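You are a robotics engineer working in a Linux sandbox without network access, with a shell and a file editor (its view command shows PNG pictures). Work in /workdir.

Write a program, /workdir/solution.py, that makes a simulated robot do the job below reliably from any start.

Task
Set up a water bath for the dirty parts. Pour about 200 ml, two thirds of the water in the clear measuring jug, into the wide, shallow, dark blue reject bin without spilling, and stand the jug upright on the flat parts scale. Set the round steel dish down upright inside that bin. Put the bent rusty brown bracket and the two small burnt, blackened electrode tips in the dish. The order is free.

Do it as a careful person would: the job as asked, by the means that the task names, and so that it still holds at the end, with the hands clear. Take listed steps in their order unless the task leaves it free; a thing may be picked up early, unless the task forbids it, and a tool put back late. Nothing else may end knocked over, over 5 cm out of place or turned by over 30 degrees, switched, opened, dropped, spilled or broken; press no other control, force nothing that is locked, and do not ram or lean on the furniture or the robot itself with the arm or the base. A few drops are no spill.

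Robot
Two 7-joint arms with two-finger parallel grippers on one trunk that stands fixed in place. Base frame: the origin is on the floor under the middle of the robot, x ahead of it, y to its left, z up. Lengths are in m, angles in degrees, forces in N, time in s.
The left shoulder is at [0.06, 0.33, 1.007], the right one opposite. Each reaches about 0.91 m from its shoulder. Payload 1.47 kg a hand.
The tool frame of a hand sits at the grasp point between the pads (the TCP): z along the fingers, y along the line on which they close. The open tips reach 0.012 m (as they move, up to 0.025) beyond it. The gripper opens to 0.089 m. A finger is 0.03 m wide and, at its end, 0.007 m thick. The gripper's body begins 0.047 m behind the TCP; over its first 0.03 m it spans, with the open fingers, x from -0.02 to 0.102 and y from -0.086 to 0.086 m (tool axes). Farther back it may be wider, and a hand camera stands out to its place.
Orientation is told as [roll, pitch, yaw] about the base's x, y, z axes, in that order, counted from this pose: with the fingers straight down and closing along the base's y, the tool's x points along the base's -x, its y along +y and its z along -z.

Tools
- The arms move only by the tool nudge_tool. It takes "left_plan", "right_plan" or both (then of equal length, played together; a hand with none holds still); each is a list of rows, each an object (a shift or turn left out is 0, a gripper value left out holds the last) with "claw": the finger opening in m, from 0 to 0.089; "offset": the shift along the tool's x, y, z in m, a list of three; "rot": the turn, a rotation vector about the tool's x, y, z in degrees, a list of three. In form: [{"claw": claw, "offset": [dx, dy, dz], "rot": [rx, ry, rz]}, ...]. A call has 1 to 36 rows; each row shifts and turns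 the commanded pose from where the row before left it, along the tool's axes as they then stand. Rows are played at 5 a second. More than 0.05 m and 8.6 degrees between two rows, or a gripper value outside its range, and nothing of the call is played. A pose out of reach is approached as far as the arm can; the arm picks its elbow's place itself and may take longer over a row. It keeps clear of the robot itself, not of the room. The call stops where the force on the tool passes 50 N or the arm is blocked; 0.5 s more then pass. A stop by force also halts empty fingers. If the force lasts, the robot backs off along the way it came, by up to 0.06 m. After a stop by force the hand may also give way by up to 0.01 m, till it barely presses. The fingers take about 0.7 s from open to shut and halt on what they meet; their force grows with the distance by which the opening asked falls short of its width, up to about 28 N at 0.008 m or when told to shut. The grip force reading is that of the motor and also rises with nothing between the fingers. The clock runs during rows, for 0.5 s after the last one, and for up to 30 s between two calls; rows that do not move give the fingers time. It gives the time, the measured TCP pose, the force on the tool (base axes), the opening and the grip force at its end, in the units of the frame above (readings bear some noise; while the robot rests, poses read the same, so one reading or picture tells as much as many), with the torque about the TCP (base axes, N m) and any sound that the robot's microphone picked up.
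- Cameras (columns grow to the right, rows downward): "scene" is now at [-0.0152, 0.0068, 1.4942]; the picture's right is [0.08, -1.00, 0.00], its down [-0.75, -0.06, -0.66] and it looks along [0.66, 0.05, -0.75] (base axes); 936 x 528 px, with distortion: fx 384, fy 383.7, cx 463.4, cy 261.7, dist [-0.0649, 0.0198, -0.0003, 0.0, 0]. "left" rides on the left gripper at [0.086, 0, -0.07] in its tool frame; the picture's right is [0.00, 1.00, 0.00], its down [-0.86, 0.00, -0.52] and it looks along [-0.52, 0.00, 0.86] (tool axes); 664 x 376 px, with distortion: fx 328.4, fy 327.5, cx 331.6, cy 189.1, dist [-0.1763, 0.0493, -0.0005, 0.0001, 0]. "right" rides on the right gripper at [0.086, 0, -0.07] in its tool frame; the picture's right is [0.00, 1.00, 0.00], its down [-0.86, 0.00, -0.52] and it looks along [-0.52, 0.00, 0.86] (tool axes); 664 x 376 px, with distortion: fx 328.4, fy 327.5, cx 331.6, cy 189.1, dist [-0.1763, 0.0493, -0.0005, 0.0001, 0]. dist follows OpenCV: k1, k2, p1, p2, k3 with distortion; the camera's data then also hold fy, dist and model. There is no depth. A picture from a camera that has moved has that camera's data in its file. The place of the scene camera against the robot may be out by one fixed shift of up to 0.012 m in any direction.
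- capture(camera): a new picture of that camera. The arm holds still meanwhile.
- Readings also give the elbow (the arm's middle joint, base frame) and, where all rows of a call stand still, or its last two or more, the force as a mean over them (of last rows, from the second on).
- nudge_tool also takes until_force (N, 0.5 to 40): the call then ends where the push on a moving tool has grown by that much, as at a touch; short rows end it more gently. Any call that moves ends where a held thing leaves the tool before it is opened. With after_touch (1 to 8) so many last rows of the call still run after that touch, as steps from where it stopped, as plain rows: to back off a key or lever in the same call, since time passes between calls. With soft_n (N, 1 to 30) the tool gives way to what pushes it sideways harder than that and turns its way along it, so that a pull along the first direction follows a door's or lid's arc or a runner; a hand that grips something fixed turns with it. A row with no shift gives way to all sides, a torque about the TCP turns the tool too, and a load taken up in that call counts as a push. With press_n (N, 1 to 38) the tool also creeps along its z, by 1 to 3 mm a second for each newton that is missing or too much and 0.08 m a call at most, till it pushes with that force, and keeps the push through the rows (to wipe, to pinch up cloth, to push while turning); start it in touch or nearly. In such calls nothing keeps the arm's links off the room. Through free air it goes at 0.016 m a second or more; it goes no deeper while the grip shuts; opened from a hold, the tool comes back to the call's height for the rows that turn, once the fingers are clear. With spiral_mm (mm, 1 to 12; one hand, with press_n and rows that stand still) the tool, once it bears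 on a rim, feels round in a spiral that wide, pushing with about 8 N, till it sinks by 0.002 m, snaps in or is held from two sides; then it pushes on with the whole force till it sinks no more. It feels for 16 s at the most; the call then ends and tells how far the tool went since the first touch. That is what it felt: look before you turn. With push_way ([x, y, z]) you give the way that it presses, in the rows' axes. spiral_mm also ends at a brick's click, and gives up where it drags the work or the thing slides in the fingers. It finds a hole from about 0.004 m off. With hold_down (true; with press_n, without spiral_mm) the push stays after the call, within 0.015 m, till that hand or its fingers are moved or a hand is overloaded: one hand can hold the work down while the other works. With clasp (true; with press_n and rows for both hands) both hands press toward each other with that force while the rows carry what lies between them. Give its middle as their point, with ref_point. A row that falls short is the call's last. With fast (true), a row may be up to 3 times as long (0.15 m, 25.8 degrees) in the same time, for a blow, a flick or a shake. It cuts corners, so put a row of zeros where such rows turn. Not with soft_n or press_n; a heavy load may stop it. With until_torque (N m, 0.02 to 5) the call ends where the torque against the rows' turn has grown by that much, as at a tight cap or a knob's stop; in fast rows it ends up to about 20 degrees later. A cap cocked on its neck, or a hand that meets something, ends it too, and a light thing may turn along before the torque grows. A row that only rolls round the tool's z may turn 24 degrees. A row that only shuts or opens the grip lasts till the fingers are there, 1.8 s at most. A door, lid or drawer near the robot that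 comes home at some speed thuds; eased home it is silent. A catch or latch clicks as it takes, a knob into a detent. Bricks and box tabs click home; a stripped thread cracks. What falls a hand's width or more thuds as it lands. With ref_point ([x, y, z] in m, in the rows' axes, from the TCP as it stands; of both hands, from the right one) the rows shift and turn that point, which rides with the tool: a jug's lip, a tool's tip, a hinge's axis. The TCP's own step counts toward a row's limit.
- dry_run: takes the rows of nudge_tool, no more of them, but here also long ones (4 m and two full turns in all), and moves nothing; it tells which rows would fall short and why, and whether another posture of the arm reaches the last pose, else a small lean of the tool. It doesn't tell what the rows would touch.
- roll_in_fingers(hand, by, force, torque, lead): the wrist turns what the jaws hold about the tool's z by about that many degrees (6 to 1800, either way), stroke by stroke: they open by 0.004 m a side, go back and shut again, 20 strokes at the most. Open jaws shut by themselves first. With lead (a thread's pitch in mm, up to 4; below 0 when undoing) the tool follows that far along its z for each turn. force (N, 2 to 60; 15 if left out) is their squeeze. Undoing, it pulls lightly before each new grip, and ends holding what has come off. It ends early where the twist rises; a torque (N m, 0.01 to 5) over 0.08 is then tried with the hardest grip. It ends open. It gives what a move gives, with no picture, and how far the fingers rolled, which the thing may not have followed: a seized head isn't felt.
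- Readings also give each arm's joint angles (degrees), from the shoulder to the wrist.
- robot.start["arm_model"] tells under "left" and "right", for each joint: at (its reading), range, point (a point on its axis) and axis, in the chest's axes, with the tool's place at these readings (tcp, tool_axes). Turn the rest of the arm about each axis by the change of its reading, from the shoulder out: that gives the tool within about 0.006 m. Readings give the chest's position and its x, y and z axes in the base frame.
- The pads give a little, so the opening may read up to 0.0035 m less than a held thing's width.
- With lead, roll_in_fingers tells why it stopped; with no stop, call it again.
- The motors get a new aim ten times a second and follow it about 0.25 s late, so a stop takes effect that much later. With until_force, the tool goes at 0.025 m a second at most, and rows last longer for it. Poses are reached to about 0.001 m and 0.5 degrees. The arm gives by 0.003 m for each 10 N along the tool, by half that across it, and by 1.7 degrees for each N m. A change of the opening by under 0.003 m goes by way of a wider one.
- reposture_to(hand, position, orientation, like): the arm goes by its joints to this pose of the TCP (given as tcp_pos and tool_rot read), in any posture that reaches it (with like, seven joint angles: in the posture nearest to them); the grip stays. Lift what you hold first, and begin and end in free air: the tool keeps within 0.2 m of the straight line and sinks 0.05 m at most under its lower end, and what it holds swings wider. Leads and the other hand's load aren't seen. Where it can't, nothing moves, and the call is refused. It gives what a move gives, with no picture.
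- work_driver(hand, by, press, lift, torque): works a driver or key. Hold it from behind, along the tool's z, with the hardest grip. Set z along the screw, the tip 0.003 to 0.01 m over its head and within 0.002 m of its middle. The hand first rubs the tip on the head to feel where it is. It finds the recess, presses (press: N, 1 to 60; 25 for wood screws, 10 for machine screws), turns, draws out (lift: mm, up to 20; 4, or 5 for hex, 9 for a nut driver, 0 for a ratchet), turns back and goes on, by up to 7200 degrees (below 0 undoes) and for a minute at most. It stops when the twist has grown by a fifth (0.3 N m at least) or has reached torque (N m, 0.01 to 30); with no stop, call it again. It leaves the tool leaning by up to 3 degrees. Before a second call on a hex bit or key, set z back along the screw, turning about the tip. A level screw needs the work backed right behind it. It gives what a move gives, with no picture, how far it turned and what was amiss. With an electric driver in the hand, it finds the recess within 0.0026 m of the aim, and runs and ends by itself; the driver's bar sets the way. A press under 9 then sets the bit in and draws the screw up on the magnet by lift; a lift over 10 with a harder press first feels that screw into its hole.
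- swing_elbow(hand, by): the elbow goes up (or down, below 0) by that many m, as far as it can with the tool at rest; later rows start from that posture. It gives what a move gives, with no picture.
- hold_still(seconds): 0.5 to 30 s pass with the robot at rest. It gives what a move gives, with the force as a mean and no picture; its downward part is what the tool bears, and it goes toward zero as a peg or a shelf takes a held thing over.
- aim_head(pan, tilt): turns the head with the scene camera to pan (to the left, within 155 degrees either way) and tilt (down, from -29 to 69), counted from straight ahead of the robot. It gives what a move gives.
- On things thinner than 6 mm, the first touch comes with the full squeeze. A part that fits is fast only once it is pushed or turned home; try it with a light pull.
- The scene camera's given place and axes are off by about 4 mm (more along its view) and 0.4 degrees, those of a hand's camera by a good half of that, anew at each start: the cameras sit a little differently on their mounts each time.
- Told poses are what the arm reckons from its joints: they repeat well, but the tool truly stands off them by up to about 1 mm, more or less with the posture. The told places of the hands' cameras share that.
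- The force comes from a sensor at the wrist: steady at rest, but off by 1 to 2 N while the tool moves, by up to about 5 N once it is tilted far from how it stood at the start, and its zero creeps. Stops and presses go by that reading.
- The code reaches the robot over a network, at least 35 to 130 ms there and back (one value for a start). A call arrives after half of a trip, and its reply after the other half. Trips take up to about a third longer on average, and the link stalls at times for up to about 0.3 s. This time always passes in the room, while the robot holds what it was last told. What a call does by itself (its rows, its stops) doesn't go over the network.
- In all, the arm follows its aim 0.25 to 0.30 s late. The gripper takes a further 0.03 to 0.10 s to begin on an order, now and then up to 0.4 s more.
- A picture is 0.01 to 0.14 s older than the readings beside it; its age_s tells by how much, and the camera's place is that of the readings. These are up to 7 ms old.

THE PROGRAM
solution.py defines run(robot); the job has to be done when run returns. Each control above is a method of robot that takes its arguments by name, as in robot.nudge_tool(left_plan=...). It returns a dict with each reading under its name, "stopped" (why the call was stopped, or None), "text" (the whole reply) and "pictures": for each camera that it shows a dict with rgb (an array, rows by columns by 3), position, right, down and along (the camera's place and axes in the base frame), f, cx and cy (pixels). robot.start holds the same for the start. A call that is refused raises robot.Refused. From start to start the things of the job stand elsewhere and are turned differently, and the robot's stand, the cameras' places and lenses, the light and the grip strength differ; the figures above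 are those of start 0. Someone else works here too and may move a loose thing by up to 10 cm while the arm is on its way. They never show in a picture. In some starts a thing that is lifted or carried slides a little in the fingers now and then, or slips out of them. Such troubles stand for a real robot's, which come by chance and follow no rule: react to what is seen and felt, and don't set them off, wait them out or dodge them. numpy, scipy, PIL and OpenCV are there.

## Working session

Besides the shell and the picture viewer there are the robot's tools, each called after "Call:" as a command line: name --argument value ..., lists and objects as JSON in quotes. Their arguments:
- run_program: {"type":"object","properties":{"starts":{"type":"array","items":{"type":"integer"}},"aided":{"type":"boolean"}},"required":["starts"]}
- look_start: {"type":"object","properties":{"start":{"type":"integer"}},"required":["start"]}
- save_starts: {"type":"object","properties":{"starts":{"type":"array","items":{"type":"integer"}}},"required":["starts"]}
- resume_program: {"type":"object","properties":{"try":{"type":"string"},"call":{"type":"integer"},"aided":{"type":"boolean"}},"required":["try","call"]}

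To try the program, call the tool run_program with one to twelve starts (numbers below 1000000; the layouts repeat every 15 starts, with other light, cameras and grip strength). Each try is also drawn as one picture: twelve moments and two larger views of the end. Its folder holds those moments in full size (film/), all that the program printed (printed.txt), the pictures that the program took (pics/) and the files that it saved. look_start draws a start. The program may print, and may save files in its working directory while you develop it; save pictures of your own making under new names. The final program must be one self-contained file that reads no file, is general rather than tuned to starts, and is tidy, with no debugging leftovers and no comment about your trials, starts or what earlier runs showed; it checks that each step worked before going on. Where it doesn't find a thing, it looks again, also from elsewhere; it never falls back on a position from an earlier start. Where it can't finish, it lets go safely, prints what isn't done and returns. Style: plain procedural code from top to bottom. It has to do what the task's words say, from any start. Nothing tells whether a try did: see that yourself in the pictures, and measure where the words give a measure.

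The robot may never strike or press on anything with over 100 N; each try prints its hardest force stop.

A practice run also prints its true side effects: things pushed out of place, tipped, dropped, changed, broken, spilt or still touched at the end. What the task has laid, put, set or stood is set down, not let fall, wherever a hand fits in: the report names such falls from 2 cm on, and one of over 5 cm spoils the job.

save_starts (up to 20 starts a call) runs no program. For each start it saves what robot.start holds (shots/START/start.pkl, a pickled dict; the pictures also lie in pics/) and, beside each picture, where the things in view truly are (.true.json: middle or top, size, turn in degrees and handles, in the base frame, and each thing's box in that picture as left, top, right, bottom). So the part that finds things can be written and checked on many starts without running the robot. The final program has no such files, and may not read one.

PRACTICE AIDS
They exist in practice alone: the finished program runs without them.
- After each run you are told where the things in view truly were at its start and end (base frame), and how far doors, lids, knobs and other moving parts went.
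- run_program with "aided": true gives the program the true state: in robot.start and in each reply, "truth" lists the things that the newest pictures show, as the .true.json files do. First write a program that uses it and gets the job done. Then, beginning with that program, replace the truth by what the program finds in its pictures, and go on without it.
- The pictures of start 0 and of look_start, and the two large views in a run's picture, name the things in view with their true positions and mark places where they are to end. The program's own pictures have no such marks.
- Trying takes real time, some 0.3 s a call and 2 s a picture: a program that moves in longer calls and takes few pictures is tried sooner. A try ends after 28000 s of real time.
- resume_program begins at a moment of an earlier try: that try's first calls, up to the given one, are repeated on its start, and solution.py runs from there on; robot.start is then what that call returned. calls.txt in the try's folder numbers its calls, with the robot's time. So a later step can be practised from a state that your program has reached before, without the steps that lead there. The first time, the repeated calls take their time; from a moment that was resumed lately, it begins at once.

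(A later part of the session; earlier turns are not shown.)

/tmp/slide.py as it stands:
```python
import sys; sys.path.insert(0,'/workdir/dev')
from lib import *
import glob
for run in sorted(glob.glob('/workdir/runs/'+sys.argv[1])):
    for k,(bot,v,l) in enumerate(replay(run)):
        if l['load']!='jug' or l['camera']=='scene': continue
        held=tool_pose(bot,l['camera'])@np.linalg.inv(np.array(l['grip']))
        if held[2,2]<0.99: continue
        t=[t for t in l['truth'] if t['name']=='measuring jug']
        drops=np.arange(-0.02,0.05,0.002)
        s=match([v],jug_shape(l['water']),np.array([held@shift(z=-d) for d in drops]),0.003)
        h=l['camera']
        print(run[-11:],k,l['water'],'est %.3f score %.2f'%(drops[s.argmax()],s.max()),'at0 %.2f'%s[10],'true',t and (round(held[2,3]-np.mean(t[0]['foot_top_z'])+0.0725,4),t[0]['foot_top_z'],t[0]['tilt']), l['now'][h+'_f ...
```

Call:
run_program --starts '[54,58,60,61,62,63,65,66,67,68,71,72]' --aided true

```text
start 54: the program ran to its end; ended at 79 s after 43 calls; force stops 0; side effects: jug is still touched; picture: runs/021_start54/film.png
truly, at the start (base frame, m): measuring jug middle [0.534, -0.11, 0.972], turned 152.0 degrees; blue reject bin middle [0.616, 0.174, 0.95], turned -110.0 degrees; parts scale pan top [0.592, -0.304, 0.918], turned 90.0 degrees; steel parts dish middle [0.588, 0.489, 0.921], turned 8.0 degrees; reject bin top [0.616, 0.174, 0.904], turned -110.0 degrees; bent rusty bracket middle [0.9, 0.336, 0.911], turned -32.0 degrees; burnt electrode tip middle [0.464, 0.527, 0.909], turned -145.0 degrees; burnt electrode tip middle [0.485, 0.731, 0.909], turned 93.0 degrees
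truly, at the end (base frame, m): measuring jug middle [0.538, -0.112, 0.973], turned 156.0 degrees; blue reject bin middle [0.616, 0.174, 0.95], turned -110.0 degrees; parts scale pan top [0.592, -0.304, 0.918], turned 90.0 degrees; steel parts dish middle [0.588, 0.489, 0.921], turned 8.0 degrees; reject bin top [0.616, 0.174, 0.904], turned -110.0 degrees; parts scale tare button middle [0.696, -0.249, 0.919], slid to -0.0 (shut 0.0, open 0.002); parts scale middle [0.61, -0.304, 0.909], turned 90.0 degrees; spanner middle [0.87, -0.334, 0.904], turned 160.0 degrees
truly, parts that move: parts scale tare button slides from 0 (shut) to 2 (open) mm: -0 at the start, -0 to -0 on the way, -0 at the end
  return _methods._mean(a, axis=axis, dtype=dtype,
  ret = ret.dtype.type(ret / rcount)
Traceback (most recent call last):
  File "solution.py", line 1475, in run
    try: _run(robot)
         ~~~~^^^^^^^
  File "solution.py", line 1386, in run
    achieve(bot, *step)
    ~~~~~~~^^^^^^^^^^^^
  File "solution.py", line 1432, in outer
    r = inner(*a, **k)
  File "solution.py", line 1367, in achieve
    act(bot, *names)
    ~~~^^^^^^^^^^^^^
  File "solution.py", line 1164, in serve_jug
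    check_bin(bot)
    ~~~~~~~~~^^^^^
  File "solution.py", line 898, in check_bin
    seen = refind(bot, "bin", views, lenience=0.15) or refind(bot, "bin", views, 0.01, lenience=0.3)
                                                       ~~~~~~^^^^^^^^^^^^^^^^^^^^^^^^^^^^^^^^^^^^^^^
  File "solution.py", line 1432, in outer
    r = inner(*a, **k)
  File "solution.py", line 776, in refind
    fits = search(views, looks, spots_around(thing.place, radius, looks.step), height, 6)
  File "solution.py", line 1432, in outer
    r = inner(*a, **k)
  File "solution.py", line 671, in search
    starts.append(places[scores.argmax()])
                         ~~~~~~~~~~~~~^^
ValueError: attempt to get argmax of an empty sequence

clock 79.1 pictures 11 water 300

start 58: the program ran to its end; ended at 397 s after 232 calls; force stops 0; side effects: none; picture: runs/021_start58/film.png
truly, at the start (base frame, m): measuring jug middle [0.574, -0.364, 0.972], turned 170.0 degrees; blue reject bin middle [0.539, -0.072, 0.95], turned 0.0 degrees; parts scale pan top [0.542, -0.541, 0.918], turned 90.0 degrees; steel parts dish middle [0.618, 0.412, 0.921], turned 29.0 degrees; reject bin top [0.539, -0.072, 0.904], turned 0.0 degrees; bent rusty bracket middle [0.824, 0.083, 0.911], turned 88.0 degrees; burnt electrode tip middle [0.466, 0.564, 0.909], turned 32.0 degrees; burnt electrode tip middle [0.56, 0.58, 0.909], turned -22.0 degrees
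truly, at the end (base frame, m): measuring jug middle [0.54, -0.554, 0.99], turned -90.0 degrees; blue reject bin middle [0.539, -0.072, 0.95], turned 0.0 degrees; parts scale pan top [0.542, -0.541, 0.918], turned 90.0 degrees; steel parts dish middle [0.539, -0.128, 0.925], turned -48.0 degrees; reject bin top [0.539, -0.072, 0.904], turned 0.0 degrees; bent rusty bracket middle [0.533, -0.116, 0.929], turned 11.0 degrees; burnt electrode tip middle [0.558, -0.164, 0.927], turned -99.0 degrees; burnt electrode tip middle [0.531, -0.169, 0.927], turned -59.0 degrees
truly, parts that move: parts scale tare button slides from 0 (shut) to 2 (open) mm: -0 at the start, -0 to -0 on the way, -0 at the end
Trouble: the fingers got no hold of the second tip.
The water bath is set up.
clock 396.6 pictures 46 water 94

start 60: the program ran to its end; ended at 433 s after 252 calls; force stops 0; side effects: none; picture: runs/021_start60/film.png
truly, at the start (base frame, m): measuring jug middle [0.67, -0.281, 0.972], turned 46.0 degrees; blue reject bin middle [0.659, -0.05, 0.95], turned -90.0 degrees; parts scale pan top [0.642, -0.5, 0.918], turned 90.0 degrees; steel parts dish middle [0.749, 0.303, 0.921], turned -133.0 degrees; reject bin top [0.659, -0.05, 0.904], turned -90.0 degrees; bent rusty bracket middle [0.569, 0.41, 0.911], turned 8.0 degrees; burnt electrode tip middle [0.747, 0.446, 0.909], turned 48.0 degrees; burnt electrode tip middle [0.724, 0.506, 0.909], turned -165.0 degrees; parts scale middle [0.66, -0.5, 0.909], turned 90.0 degrees
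truly, at the end (base frame, m): measuring jug middle [0.642, -0.52, 0.99], turned -84.0 degrees; blue reject bin middle [0.659, -0.05, 0.95], turned -89.0 degrees; parts scale pan top [0.642, -0.5, 0.918], turned 90.0 degrees; steel parts dish middle [0.686, -0.053, 0.925], turned 132.0 degrees; bent rusty bracket middle [0.693, -0.051, 0.929], turned -88.0 degrees; burnt electrode tip middle [0.725, -0.054, 0.927], turned -33.0 degrees; burnt electrode tip middle [0.725, -0.036, 0.927], turned 37.0 degrees
truly, parts that move: parts scale tare button slides from 0 (shut) to 2 (open) mm: -0 at the start, -0 to -0 on the way, -0 at the end
Trouble: the fingers got no hold of the bracket.
Trouble: the left hand was stopped in row 9 (left hand): the held thing left the tool; the commanded pose is now the measured one.
The water bath is set up.
clock 432.9 pictures 48 water 88

start 61: the program ran to its end; ended at 375 s after 193 calls; force stops 0; side effects: jug is still touched; picture: runs/021_start61/film.png
truly, at the start (base frame, m): measuring jug middle [0.68, 0.274, 0.972], turned -122.0 degrees; blue reject bin middle [0.426, 0.493, 0.95], turned -24.0 degrees; parts scale pan top [0.783, 0.124, 0.918], turned 135.0 degrees; steel parts dish middle [0.223, 0.668, 0.921], turned 135.0 degrees; reject bin top [0.426, 0.493, 0.904], turned -24.0 degrees; bent rusty bracket middle [0.266, 0.967, 0.911], turned -10.0 degrees; burnt electrode tip middle [0.132, 0.814, 0.909], turned 32.0 degrees
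truly, at the end (base frame, m): measuring jug middle [0.792, 0.105, 0.991], turned -56.0 degrees; blue reject bin middle [0.426, 0.493, 0.95], turned -24.0 degrees; steel parts dish middle [0.411, 0.447, 0.925], turned 159.0 degrees; parts scale middle [0.796, 0.137, 0.909], turned 135.0 degrees; parts scale tare button middle [0.818, 0.237, 0.919], slid to -0.0 (shut 0.0, open 0.002); spanner middle [1.008, 0.293, 0.904], turned -155.0 degrees; rubber mallet middle [1.167, 0.078, 0.929], turned 143.0 degrees
truly, parts that move: parts scale tare button slides from 0 (shut) to 2 (open) mm: -0 at the start, -0 to -0 on the way, -0 at the end
  return _methods._mean(a, axis=axis, dtype=dtype,
  ret = ret.dtype.type(ret / rcount)
  File "solution.py", line 1475, in run
    try: _run(robot)
         ~~~~^^^^^^^
  File "solution.py", line 1387, in run
    undone = [aim for aim, step in steps.items() if not achieve(bot, *step)]
                                                        ~~~~~~~^^^^^^^^^^^^
  File "solution.py", line 1432, in outer
    r = inner(*a, **k)
  File "solution.py", line 1367, in achieve
    act(bot, *names)
    ~~~^^^^^^^^^^^^^
  File "solution.py", line 1164, in serve_jug
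    check_bin(bot)
    ~~~~~~~~~^^^^^
  File "solution.py", line 898, in check_bin
    seen = refind(bot, "bin", views, lenience=0.15) or refind(bot, "bin", views, 0.01, lenience=0.3)
                                                       ~~~~~~^^^^^^^^^^^^^^^^^^^^^^^^^^^^^^^^^^^^^^^
  File "solution.py", line 1432, in outer
    r = inner(*a, **k)
  File "solution.py", line 776, in refind
    fits = search(views, looks, spots_around(thing.place, radius, looks.step), height, 6)
  File "solution.py", line 1432, in outer
    r = inner(*a, **k)
  File "solution.py", line 671, in search
    starts.append(places[scores.argmax()])
                         ~~~~~~~~~~~~~^^
ValueError: attempt to get argmax of an empty sequence

clock 374.8 pictures 42 water 122

start 62: the program ran to its end; ended at 396 s after 211 calls; force stops 0; side effects: none; picture: runs/021_start62/film.png
truly, at the start (base frame, m): measuring jug middle [0.58, -0.247, 0.972], turned 168.0 degrees; blue reject bin middle [0.671, 0.101, 0.95], turned 110.0 degrees; parts scale pan top [0.642, -0.43, 0.918], turned 90.0 degrees; steel parts dish middle [0.63, 0.35, 0.921], turned 90.0 degrees; reject bin top [0.671, 0.101, 0.904], turned 110.0 degrees; bent rusty bracket middle [0.817, 0.386, 0.911], turned 47.0 degrees; burnt electrode tip middle [0.702, 0.45, 0.909], turned 10.0 degrees; burnt electrode tip middle [0.641, 0.666, 0.909], turned 142.0 degrees
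truly, at the end (base frame, m): measuring jug middle [0.648, -0.441, 0.99], turned -59.0 degrees; blue reject bin middle [0.671, 0.101, 0.95], turned 110.0 degrees; parts scale pan top [0.642, -0.43, 0.918], turned 90.0 degrees; steel parts dish middle [0.698, 0.105, 0.925], turned 86.0 degrees; reject bin top [0.671, 0.101, 0.904], turned 110.0 degrees; bent rusty bracket middle [0.708, 0.118, 0.929], turned -19.0 degrees; burnt electrode tip middle [0.688, 0.079, 0.927], turned 52.0 degrees; burnt electrode tip middle [0.661, 0.107, 0.928], turned 142.0 degrees
truly, parts that move: parts scale tare button slides from 0 (shut) to 2 (open) mm: -0 at the start, -0 to -0 on the way, -0 at the end
The water bath is set up.
clock 395.9 pictures 42 water 93

start 63: the program ran to its end; ended at 387 s after 203 calls; force stops 0; side effects: none; picture: runs/021_start63/film.png
truly, at the start (base frame, m): measuring jug middle [0.561, -0.34, 0.972], turned -1.0 degrees; blue reject bin middle [0.641, -0.109, 0.95], turned -108.0 degrees; parts scale pan top [0.642, -0.561, 0.918], turned 90.0 degrees; steel parts dish middle [0.609, 0.22, 0.921], turned -106.0 degrees; reject bin top [0.641, -0.109, 0.904], turned -108.0 degrees; bent rusty bracket middle [0.829, 0.16, 0.911], turned -174.0 degrees; burnt electrode tip middle [0.749, 0.42, 0.909], turned 81.0 degrees; burnt electrode tip middle [0.55, 0.581, 0.909], turned 43.0 degrees
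truly, at the end (base frame, m): measuring jug middle [0.64, -0.578, 0.99], turned -92.0 degrees; blue reject bin middle [0.641, -0.109, 0.95], turned -108.0 degrees; parts scale pan top [0.642, -0.561, 0.918], turned 90.0 degrees; steel parts dish middle [0.662, -0.119, 0.925], turned 150.0 degrees; reject bin top [0.641, -0.109, 0.904], turned -108.0 degrees; bent rusty bracket middle [0.679, -0.124, 0.929], turned 83.0 degrees; burnt electrode tip middle [0.638, -0.092, 0.927], turned 49.0 degrees; burnt electrode tip middle [0.628, -0.133, 0.927], turned 15.0 degrees
truly, parts that move: parts scale tare button slides from 0 (shut) to 2 (open) mm: -0 at the start, -0 to -0 on the way, -0 at the end
The water bath is set up.
clock 386.6 pictures 40 water 90

start 65: the program ran to its end; ended at 514 s after 283 calls; force stops 0; side effects: none; picture: runs/021_start65/film.png
truly, at the start (base frame, m): measuring jug middle [0.503, -0.261, 0.972], turned -179.0 degrees; blue reject bin middle [0.59, 0.012, 0.95], turned -96.0 degrees; parts scale pan top [0.554, -0.43, 0.918], turned 90.0 degrees; steel parts dish middle [0.614, 0.355, 0.921], turned -76.0 degrees; reject bin top [0.59, 0.012, 0.904], turned -96.0 degrees; bent rusty bracket middle [0.818, 0.421, 0.911], turned 64.0 degrees; burnt electrode tip middle [0.444, 0.364, 0.909], turned 70.0 degrees; burnt electrode tip middle [0.462, 0.671, 0.909], turned -9.0 degrees
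truly, at the end (base frame, m): measuring jug middle [0.55, -0.445, 0.99], turned -76.0 degrees; blue reject bin middle [0.59, 0.012, 0.95], turned -96.0 degrees; parts scale pan top [0.554, -0.43, 0.918], turned 90.0 degrees; steel parts dish middle [0.646, 0.0, 0.925], turned -162.0 degrees; reject bin top [0.59, 0.012, 0.904], turned -96.0 degrees; bent rusty bracket middle [0.654, 0.009, 0.929], turned -25.0 degrees; burnt electrode tip middle [0.66, -0.036, 0.927], turned -49.0 degrees; burnt electrode tip middle [0.621, -0.022, 0.927], turned -170.0 degrees
truly, parts that move: parts scale tare button slides from 0 (shut) to 2 (open) mm: -0 at the start, -0 to -0 on the way, -0 at the end
Trouble: the fingers got no hold of the bracket.
The water bath is set up.
clock 514.0 pictures 57 water 99

start 66: the program ran to its end; ended at 383 s after 205 calls; force stops 0; side effects: none; picture: runs/021_start66/film.png
truly, at the start (base frame, m): measuring jug middle [0.652, -0.186, 0.972], turned 39.0 degrees; blue reject bin middle [0.671, 0.101, 0.95], turned -4.0 degrees; parts scale pan top [0.692, -0.402, 0.918], turned 90.0 degrees; steel parts dish middle [0.673, 0.409, 0.921], turned -22.0 degrees; reject bin top [0.671, 0.101, 0.904], turned -4.0 degrees; bent rusty bracket middle [0.875, 0.327, 0.911], turned -176.0 degrees; burnt electrode tip middle [0.563, 0.717, 0.909], turned -161.0 degrees; burnt electrode tip middle [0.691, 0.579, 0.909], turned 6.0 degrees
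truly, at the end (base frame, m): measuring jug middle [0.697, -0.419, 0.99], turned -69.0 degrees; blue reject bin middle [0.671, 0.101, 0.95], turned -4.0 degrees; parts scale pan top [0.692, -0.402, 0.918], turned 90.0 degrees; steel parts dish middle [0.681, 0.128, 0.925], turned 54.0 degrees; reject bin top [0.671, 0.101, 0.904], turned -4.0 degrees; bent rusty bracket middle [0.671, 0.136, 0.929], turned -118.0 degrees; burnt electrode tip middle [0.7, 0.101, 0.927], turned -162.0 degrees; burnt electrode tip middle [0.721, 0.136, 0.927], turned 157.0 degrees
truly, parts that move: parts scale tare button slides from 0 (shut) to 2 (open) mm: -0 at the start, -0 to -0 on the way, -0 at the end
The water bath is set up.
clock 382.5 pictures 40 water 92

start 67: the program ran to its end; ended at 447 s after 248 calls; force stops 0; side effects: none; picture: runs/021_start67/film.png
truly, at the start (base frame, m): measuring jug middle [0.517, -0.33, 0.972], turned -164.0 degrees; blue reject bin middle [0.512, 0.05, 0.95], turned 180.0 degrees; parts scale pan top [0.592, -0.544, 0.918], turned 90.0 degrees; steel parts dish middle [0.739, 0.242, 0.921], turned -123.0 degrees; reject bin top [0.512, 0.05, 0.904], turned 180.0 degrees; bent rusty bracket middle [0.819, 0.434, 0.911], turned 68.0 degrees; burnt electrode tip middle [0.462, 0.566, 0.909], turned 140.0 degrees; burnt electrode tip middle [0.689, 0.56, 0.909], turned 55.0 degrees
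truly, at the end (base frame, m): measuring jug middle [0.592, -0.559, 0.99], turned -90.0 degrees; blue reject bin middle [0.512, 0.05, 0.95], turned 180.0 degrees; parts scale pan top [0.592, -0.544, 0.918], turned 90.0 degrees; steel parts dish middle [0.516, 0.024, 0.925], turned -120.0 degrees; reject bin top [0.512, 0.05, 0.904], turned 180.0 degrees; bent rusty bracket middle [0.536, 0.013, 0.929], turned 52.0 degrees; burnt electrode tip middle [0.507, 0.056, 0.927], turned 162.0 degrees; burnt electrode tip middle [0.486, 0.023, 0.927], turned 45.0 degrees
truly, parts that move: parts scale tare button slides from 0 (shut) to 2 (open) mm: -0 at the start, -0 to -0 on the way, -0 at the end
Trouble: the fingers got no hold of the bracket.
Trouble: the fingers got no hold of the first tip.
The water bath is set up.
clock 446.5 pictures 49 water 92

start 68: the program ran to its end; ended at 346 s after 197 calls; force stops 0; side effects: none; picture: runs/021_start68/film.png
truly, at the start (base frame, m): measuring jug middle [0.597, -0.309, 0.972], turned 31.0 degrees; blue reject bin middle [0.539, -0.022, 0.95], turned 180.0 degrees; parts scale pan top [0.556, -0.53, 0.918], turned 90.0 degrees; steel parts dish middle [0.414, 0.253, 0.921], turned -109.0 degrees; reject bin top [0.539, -0.022, 0.904], turned 180.0 degrees; bent rusty bracket middle [0.685, 0.325, 0.911], turned 10.0 degrees; burnt electrode tip middle [0.495, 0.455, 0.909], turned 146.0 degrees; burnt electrode tip middle [0.73, 0.498, 0.909], turned 95.0 degrees
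truly, at the end (base frame, m): measuring jug middle [0.555, -0.544, 0.99], turned -100.0 degrees; blue reject bin middle [0.539, -0.022, 0.95], turned 180.0 degrees; parts scale pan top [0.556, -0.53, 0.918], turned 90.0 degrees; steel parts dish middle [0.545, 0.027, 0.925], turned 138.0 degrees; reject bin top [0.539, -0.022, 0.904], turned 180.0 degrees; bent rusty bracket middle [0.531, 0.029, 0.929], turned -102.0 degrees; burnt electrode tip middle [0.568, -0.002, 0.927], turned 107.0 degrees; burnt electrode tip middle [0.577, 0.033, 0.927], turned 61.0 degrees
truly, parts that move: parts scale tare button slides from 0 (shut) to 2 (open) mm: -0 at the start, -0 to -0 on the way, -0 at the end
The water bath is set up.
clock 346.0 pictures 40 water 112

start 71: the program ran to its end; ended at 380 s after 217 calls; force stops 0; side effects: none; picture: runs/021_start71/film.png
truly, at the start (base frame, m): measuring jug middle [0.694, -0.334, 0.972], turned -79.0 degrees; blue reject bin middle [0.708, 0.007, 0.95], turned -91.0 degrees; parts scale pan top [0.624, -0.53, 0.918], turned 90.0 degrees; steel parts dish middle [0.641, 0.207, 0.921], turned -89.0 degrees; reject bin top [0.708, 0.007, 0.904], turned -91.0 degrees; bent rusty bracket middle [0.757, 0.326, 0.911], turned 91.0 degrees; burnt electrode tip middle [0.579, 0.564, 0.909], turned -159.0 degrees; burnt electrode tip middle [0.812, 0.322, 0.909], turned -169.0 degrees
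truly, at the end (base frame, m): measuring jug middle [0.627, -0.544, 0.99], turned -75.0 degrees; blue reject bin middle [0.708, 0.007, 0.95], turned -91.0 degrees; parts scale pan top [0.624, -0.53, 0.918], turned 90.0 degrees; steel parts dish middle [0.737, 0.007, 0.925], turned -63.0 degrees; reject bin top [0.708, 0.007, 0.904], turned -91.0 degrees; bent rusty bracket middle [0.752, 0.017, 0.929], turned 117.0 degrees; burnt electrode tip middle [0.725, -0.027, 0.927], turned -142.0 degrees; burnt electrode tip middle [0.705, 0.005, 0.927], turned -141.0 degrees
truly, parts that move: parts scale tare button slides from 0 (shut) to 2 (open) mm: -0 at the start, -0 to -0 on the way, -0 at the end
The water bath is set up.
clock 380.4 pictures 41 water 94

start 72: the program ran to its end; ended at 392 s after 208 calls; force stops 0; side effects: none; picture: runs/021_start72/film.png
truly, at the start (base frame, m): measuring jug middle [0.565, -0.055, 0.972], turned 2.0 degrees; blue reject bin middle [0.579, 0.231, 0.95], turned -176.0 degrees; parts scale pan top [0.642, -0.259, 0.918], turned 90.0 degrees; steel parts dish middle [0.63, 0.521, 0.921], turned 90.0 degrees; reject bin top [0.579, 0.231, 0.904], turned -176.0 degrees; bent rusty bracket middle [0.835, 0.328, 0.911], turned -95.0 degrees; burnt electrode tip middle [0.57, 0.697, 0.909], turned 150.0 degrees; burnt electrode tip middle [0.513, 0.542, 0.909], turned -65.0 degrees
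truly, at the end (base frame, m): measuring jug middle [0.648, -0.276, 0.99], turned -59.0 degrees; blue reject bin middle [0.579, 0.231, 0.95], turned -176.0 degrees; parts scale pan top [0.642, -0.259, 0.918], turned 90.0 degrees; steel parts dish middle [0.586, 0.209, 0.925], turned 104.0 degrees; reject bin top [0.579, 0.231, 0.904], turned -176.0 degrees; bent rusty bracket middle [0.604, 0.204, 0.929], turned -109.0 degrees; burnt electrode tip middle [0.553, 0.213, 0.927], turned 104.0 degrees; burnt electrode tip middle [0.571, 0.242, 0.927], turned -125.0 degrees
truly, parts that move: parts scale tare button slides from 0 (shut) to 2 (open) mm: -0 at the start, -0 to -0 on the way, -0 at the end
The water bath is set up.
clock 391.8 pictures 41 water 97
```

```bash
cd /workdir/runs; grep "DISPLAY\|==\|refind jug\|refind bin" 021_start61/trace.txt | cut -c1-150; for r in 021_start{58,60,65,67}; do echo "=== $r"; grep -B5 TROUBLE $r/trace.txt | cut -c1-190; grep "DISPLAY" $r/trace.txt | tr '\n' ' '; done; tail -3 021_start54/trace.txt | cut -c1-200
```

```text
  15.0 == survey () True
  36.0    refind bin True [ 0.427  0.494 66.   ] on bench err 1mm yaw 0 | 0.89@0 0.69@16 0.58@77 0.46@85 0.1s
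  39.7    refind jug True [0.691 0.287 0.   ] on bench err 3mm yaw 122 | 0.64@0 0.19@14 0.15@22 0.14@143 0.0s
  46.8    refind jug True [0.691 0.29  0.   ] on bench err 4mm yaw 122 | 0.52@0 0.23@9 0.13@40 0.12@42 0.0s
  46.8    refind jug True [0.69  0.288 0.   ] on bench err 2mm yaw 122 | 0.54@0 0.54@0 0.54@0 0.54@0 0.1s
  55.1    refind jug True [0.69  0.283 0.   ] on bench err 5mm yaw 122 | 0.49@0 0.23@31 0.21@13 0.18@14 0.0s
  55.1    refind jug True [0.69  0.287 0.   ] on bench err 2mm yaw 122 | 0.50@0 0.50@1 0.50@1 0.50@1 0.1s
  65.3    refind jug True [  0.688   0.285 236.   ] on bench err 3mm yaw -2 | 0.60@0 0.60@0 0.60@0 0.60@0 0.0s
  71.3    refind bin True [ 0.426  0.493 67.125] on bench err 0mm yaw 1 | 0.49@0 0.44@84 0.42@88 0.42@53 0.1s
  78.4    refind bin True [ 0.427  0.489 65.625] on bench err 4mm yaw -0 | 0.79@0 0.68@49 0.45@70 0.36@81 0.2s
 118.7    DISPLAY 262
 118.7    refind jug True [  0.784   0.12  -53.75 ] on scale err 3mm yaw -1 | 0.63@0 0.12@28 0.11@20 0.10@34 0.0s
 118.7 == serve_jug () True
 177.2 == lay_part ('bracket',) True
 226.6 == lay_part ('first tip',) True
 277.6 == lay_part ('second tip',) True
 281.8    refind bin True [ 0.428  0.494 66.   ] on bench err 2mm yaw 0 | 0.89@0 0.53@56 0.51@77 0.47@15 0.2s
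 309.7    refind bin True [ 0.426  0.493 65.25 ] on bench err 0mm yaw -1 | 0.62@0 0.48@43 0.42@51 0.27@88 0.2s
 327.3 == place_dish () True
 332.2    DISPLAY 282
 332.2    refind jug True [  0.784   0.121 -53.75 ] on scale err 2mm yaw -1 | 0.64@0 0.13@26 0.11@37 0.11@32 0.0s
 340.7    refind bin True [ 0.428  0.494 66.   ] on bench err 2mm yaw 0 | 0.89@0 0.68@14 0.51@77 0.41@87 0.1s
 345.8    refind jug True [  0.785   0.121 -53.75 ] on scale err 2mm yaw -1 | 0.68@0 0.13@17 0.12@41 0.12@16 0.1s
 352.3    refind jug True [  0.785   0.122 -53.75 ] on scale err 2mm yaw -1 | 0.64@0 0.21@23 0.13@18 0.12@46 0.1s
 352.3    refind jug True [  0.784   0.122 -53.75 ] on scale err 2mm yaw -1 | 0.66@0 0.66@0 0.66@0 0.66@0 0.1s
 360.6    refind jug True [  0.784   0.12  -53.75 ] on scale err 3mm yaw -1 | 0.62@0 0.15@14 0.11@52 0.11@43 0.1s
 360.6    refind jug True [  0.784   0.121 -53.75 ] on scale err 2mm yaw -1 | 0.64@0 0.64@1 0.64@1 0.64@1 0.2s
 368.7    refind jug True [  0.783   0.121 308.   ] on scale err 1mm yaw 1 | 0.57@0 0.57@0 0.57@0 0.57@0 0.0s
 374.8    refind bin False [ 0.428  0.494 66.   ] on bench err 2mm yaw 0 | 0.29@6 0.17@128 0.16@77 0.15@52 0.2s
=== 021_start58
 234.4    refind second tip True [0.564 0.581 0.   ] on bench err 4mm | 0.86@0 0.65@4 0.55@8 0.46@5 0.0s
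 236.2 look #27 left grasp<outer
 236.2    refind second tip True [0.564 0.581 0.   ] on bench err 4mm | 0.87@0 0.63@4 0.62@5 0.54@8 0.0s
 239.8    move  off [ 0.     0.001 -0.   ] tcp [0.564 0.582 0.928] z [-0.  0. -1.] gap 0.0461 F [0.1, 0.6, 0.7] q [-25, 20, -2, 98, 0, 63, 0]
 241.0    shut 0.0
 243.9 !! TROUBLE Trouble('the fingers got no hold of the second tip')
 121.3    DISPLAY 254  371.4    DISPLAY 254 === 021_start60
 149.1    move  off [-0.  0. -0.] tcp [0.569 0.41  0.996] z [ 0.33  0.05 -0.94] gap 0.072 F [-0.2, -0.1, 0.1] q [-9, -5, 0, 125, 0, 41, -1]
 149.1 look #16 left grasp<outer
 149.1    refind bracket True [0.569 0.411 7.5  ] on bench err 1mm yaw -0 | 0.74@0 0.74@0 0.55@8 0.55@8 0.1s
 152.7    move  off [-0.     0.001 -0.   ] tcp [0.566 0.411 0.93 ] z [ 0.34  0.05 -0.94] gap 0.072 F [0.2, -0.3, 0.0] q [-9, -1, 0, 132, 1, 29, -2]
 154.3    shut 0.0
 157.5 !! TROUBLE Trouble('the fingers got no hold of the bracket')
--
 325.8    move  off [0.    0.001 0.001] tcp [0.769 0.24  0.943] z [ 0.4   0.42 -0.81] gap 0.0301 F [0.7, -1.0, 1.7] q [18, 38, -4, 76, -36, 53, 43]
 327.1    shut 0.0048
 327.1    GRASPED dish tcp [0.768 0.24  0.942] z [ 0.4   0.42 -0.81] gap 0.0048 F [-2.7, -1.6, 2.1] q [18, 38, -4, 76, -36, 53, 44]
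 328.3    plan reach into the bin: cost 0.53
 330.6    move the held thing left the tool; the commanded p off [ 0.087  0.312 -0.002] tcp [0.728 0.245 1.08 ] z [ 0.41  0.41 -0.81] gap 0.0 F [-0.5, -0.8, 1.5] q [19, 26, -3, 74, -33, 65, 
 330.6 !! TROUBLE Trouble('the left hand was stopped in row 9 (left hand): the held thing left the tool; the commanded pose is now the measured one')
 122.5    DISPLAY 248  406.7    DISPLAY 248 === 021_start65
 248.2    refind bracket True [ 0.821  0.423 65.   ] on bench err 3mm yaw 1 | 0.76@0 0.57@17 0.30@14 0.30@13 0.0s
 250.1 look #28 left grasp<outer
 250.1    refind bracket True [ 0.821  0.423 65.   ] on bench err 4mm yaw 1 | 0.76@0 0.33@31 0.30@15 0.28@18 0.0s
 253.8    move  off [-0. -0.  0.] tcp [0.816 0.425 0.937] z [ 0.58 -0.27 -0.77] gap 0.076 F [1.1, -0.7, 0.3] q [-17, 41, 8, 77, 33, 33, -60]
 255.2    shut 0.0
 258.3 !! TROUBLE Trouble('the fingers got no hold of the bracket')
 123.8    DISPLAY 299  219.4    DISPLAY 259  475.4    DISPLAY 259 === 021_start67
 138.2    plan take the bracket: cost 4.71
 151.5    move  off [-0.    -0.     0.001] tcp [0.815 0.429 0.995] z [ 0.31  0.76 -0.57] gap 0.0722 F [0.0, 0.2, 0.5] q [9, 51, -8, 54, -52, 66, 92]
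 151.5 look #16 left grasp<outer
 151.5    refind bracket True [ 0.819  0.437 68.75 ] on bench err 3mm yaw 1 | 0.76@0 0.32@18 0.27@25 0.26@24 0.1s
 152.8    move the force on the tool changed by as much as w off [ 0.001 -0.001  0.067] tcp [0.816 0.429 0.996] z [ 0.31  0.76 -0.57] gap 0.0722 F [0.1, -0.9, 1.3] q [9, 52, -8, 52, -51, 66,
 153.6 !! TROUBLE Trouble('the fingers got no hold of the bracket')
--
 223.5    move  off [-0.001  0.001 -0.001] tcp [0.457 0.565 0.994] z [ 0.14  0.09 -0.99] gap 0.0462 F [0.0, -0.1, 0.1] q [-28, -10, -2, 126, -1, 54, 1]
 223.5 look #24 left grasp<outer
 223.5    refind first tip True [0.462 0.567 0.   ] on bench err 1mm | 0.80@0 0.67@3 0.43@7 0.43@9 0.0s
 227.1    move  off [ 0.    -0.     0.001] tcp [0.461 0.566 0.931] z [ 0.15  0.09 -0.98] gap 0.0462 F [0.0, -0.3, 0.0] q [-28, -5, -3, 132, -1, 43, 1]
 228.3    shut 0.0
 231.0 !! TROUBLE Trouble('the fingers got no hold of the first tip')
 120.2    DISPLAY 252  415.4    DISPLAY 252   77.7    GRASPED jug tcp [ 0.556 -0.063  1.019] z [ 0.24 -0.1  -0.97] gap 0.0063 F [0.0, -1.3, 0.1] q [36, 20, 4, 87, -7, 59, -144]
  79.1 look #10 scene check_bin<serve_jug
  79.1    refind bin False [  0.617   0.178 -19.875] on bench err 4mm yaw 0 | 0.39@12 0.35@51 0.35@12 0.33@74 0.1s
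```

```bash
cd /workdir/runs; for r in 021_*; do echo -n "$r "; grep -A1 'scene check_bin' $r/trace.txt | grep refind | sed -E 's/.*refind bin (True|False).*err ([0-9]+)mm.*\| ([0-9.]+@[0-9]+ [0-9.]+@[0-9]+).*/\1 \2mm \3;/' | tr '\n' ' '; echo; done; python /tmp/slide.py '021_*' 2>&1 | cut -c1-110
```

```text
021_start54 False 4mm 0.39@12 0.35@51; 
021_start58 True 4mm 0.79@0 0.50@51; True 3mm 0.80@0 0.49@50; True 6mm 0.70@0 0.52@58; 
021_start60 True 17mm 0.83@0 0.83@0; True 17mm 0.83@0 0.83@0; True 14mm 0.66@0 0.66@0; 
021_start61 True 0mm 0.49@0 0.44@84; True 4mm 0.79@0 0.68@49; True 0mm 0.62@0 0.48@43; False 2mm 0.29@6 0.17@128; 
021_start62 True 8mm 0.83@0 0.67@23; True 8mm 0.82@0 0.67@23; True 7mm 0.66@0 0.66@0; 
021_start63 True 8mm 0.81@0 0.81@1; True 8mm 0.81@0 0.81@1; True 7mm 0.70@0 0.69@1; 
021_start65 True 11mm 0.81@0 0.81@0; True 11mm 0.81@0 0.81@0; True 10mm 0.83@0 0.83@0; True 10mm 0.83@0 0.83@0; True 11mm 0.71@0 0.71@0; 
021_start66 True 11mm 0.79@0 0.74@12; True 12mm 0.80@0 0.74@10; True 12mm 0.67@0 0.49@94; 
021_start67 True 12mm 0.78@0 0.47@54; True 11mm 0.80@0 0.46@50; True 12mm 0.71@0 0.51@54; 
021_start68 True 18mm 0.77@0 0.46@53; True 18mm 0.77@0 0.46@51; True 19mm 0.60@0 0.48@53; 
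021_start71 True 3mm 0.81@0 0.81@0; True 5mm 0.81@0 0.81@0; True 5mm 0.67@0 0.67@1; 
021_start72 True 9mm 0.74@0 0.45@62; True 9mm 0.75@0 0.45@63; True 9mm 0.66@0 0.44@51; 
021_start58 10 300 est -0.004 score 0.56 at0 0.45 true (np.float64(-0.0006), [0.924, 1.072], 1) 0.0065 23.5 [-
021_start58 12 100 est -0.004 score 0.57 at0 0.56 true (np.float64(-0.0007), [0.951, 1.099], 1) 0.0065 24.0 [-
021_start60 10 300 est -0.004 score 0.24 at0 0.23 true (np.float64(-0.0013), [0.925, 1.072], 1) 0.0077 23.9 [-
021_start60 12 100 est 0.048 score 0.10 at0 0.04 true (np.float64(-0.0012), [0.952, 1.099], 1) 0.0077 23.6 [-0
021_start61 10 300 est -0.002 score 0.37 at0 0.36 true (np.float64(-0.0003), [0.925, 1.071], 0) 0.0077 28.6 [-
021_start61 12 100 est 0.004 score 0.34 at0 0.31 true (np.float64(0.0043), [0.947, 1.094], 0) 0.0077 27.3 [-0.
021_start62 11 300 est -0.002 score 0.50 at0 0.49 true (np.float64(0.0012), [0.922, 1.07], 1) 0.0057 27.7 [0.0
021_start62 13 100 est 0.006 score 0.57 at0 0.41 true (np.float64(0.0009), [0.95, 1.097], 1) 0.0057 27.3 [-0.1
021_start63 10 300 est 0.002 score 0.49 at0 0.46 true (np.float64(0.0002), [0.924, 1.071], 0) 0.0059 24.2 [0.2
021_start63 12 100 est 0.010 score 0.47 at0 0.35 true (np.float64(0.0006), [0.951, 1.098], 1) 0.0059 23.0 [-0.
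021_start65 10 300 est -0.006 score 0.48 at0 0.34 true (np.float64(0.0049), [0.92, 1.066], 0) 0.0056 27.6 [-0.
021_start65 12 100 est -0.004 score 0.31 at0 0.29 true (np.float64(0.0063), [0.938, 1.096], 4) 0.0056 26.7 [-0
021_start65 21 139 est -0.004 score 0.41 at0 0.38 true (np.float64(-0.0006), [0.923, 1.071], 1) 0.0065 27.8 [-
021_start65 23 100 est -0.004 score 0.48 at0 0.42 true (np.float64(-0.0005), [0.952, 1.099], 0) 0.0065 27.7 [-
021_start66 10 300 est -0.002 score 0.44 at0 0.43 true (np.float64(-0.0002), [0.925, 1.071], 1) 0.0064 27.9 [0
021_start66 12 100 est 0.006 score 0.47 at0 0.42 true (np.float64(-0.0005), [0.952, 1.099], 1) 0.0064 27.9 [0.
021_start67 10 300 est -0.004 score 0.54 at0 0.42 true (np.float64(0.0003), [0.923, 1.07], 1) 0.0056 27.5 [-0.
021_start67 12 100 est 0.002 score 0.62 at0 0.61 true (np.float64(0.0005), [0.951, 1.097], 0) 0.0056 27.2 [-0.
021_start68 10 300 est 0.002 score 0.57 at0 0.56 true (np.float64(0.0035), [0.921, 1.067], 0) 0.0056 27.9 [0.2
021_start68 12 100 est 0.002 score 0.60 at0 0.52 true (np.float64(0.0057), [0.945, 1.096], 2) 0.0056 27.0 [0.3
021_start71 10 300 est -0.006 score 0.55 at0 0.42 true (np.float64(-0.0003), [0.925, 1.071], 0) 0.0061 27.6 [0
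021_start71 12 100 est -0.000 score 0.68 at0 0.68 true (np.float64(0.0003), [0.951, 1.097], 0) 0.0061 27.8 [-0
021_start72 10 300 est -0.000 score 0.54 at0 0.54 true (np.float64(0.0), [0.923, 1.071], 1) 0.0068 26.5 [0.1, 
021_start72 12 100 est 0.004 score 0.62 at0 0.61 true (np.float64(-0.0001), [0.953, 1.099], 0) 0.0065 26.5 [0.
```

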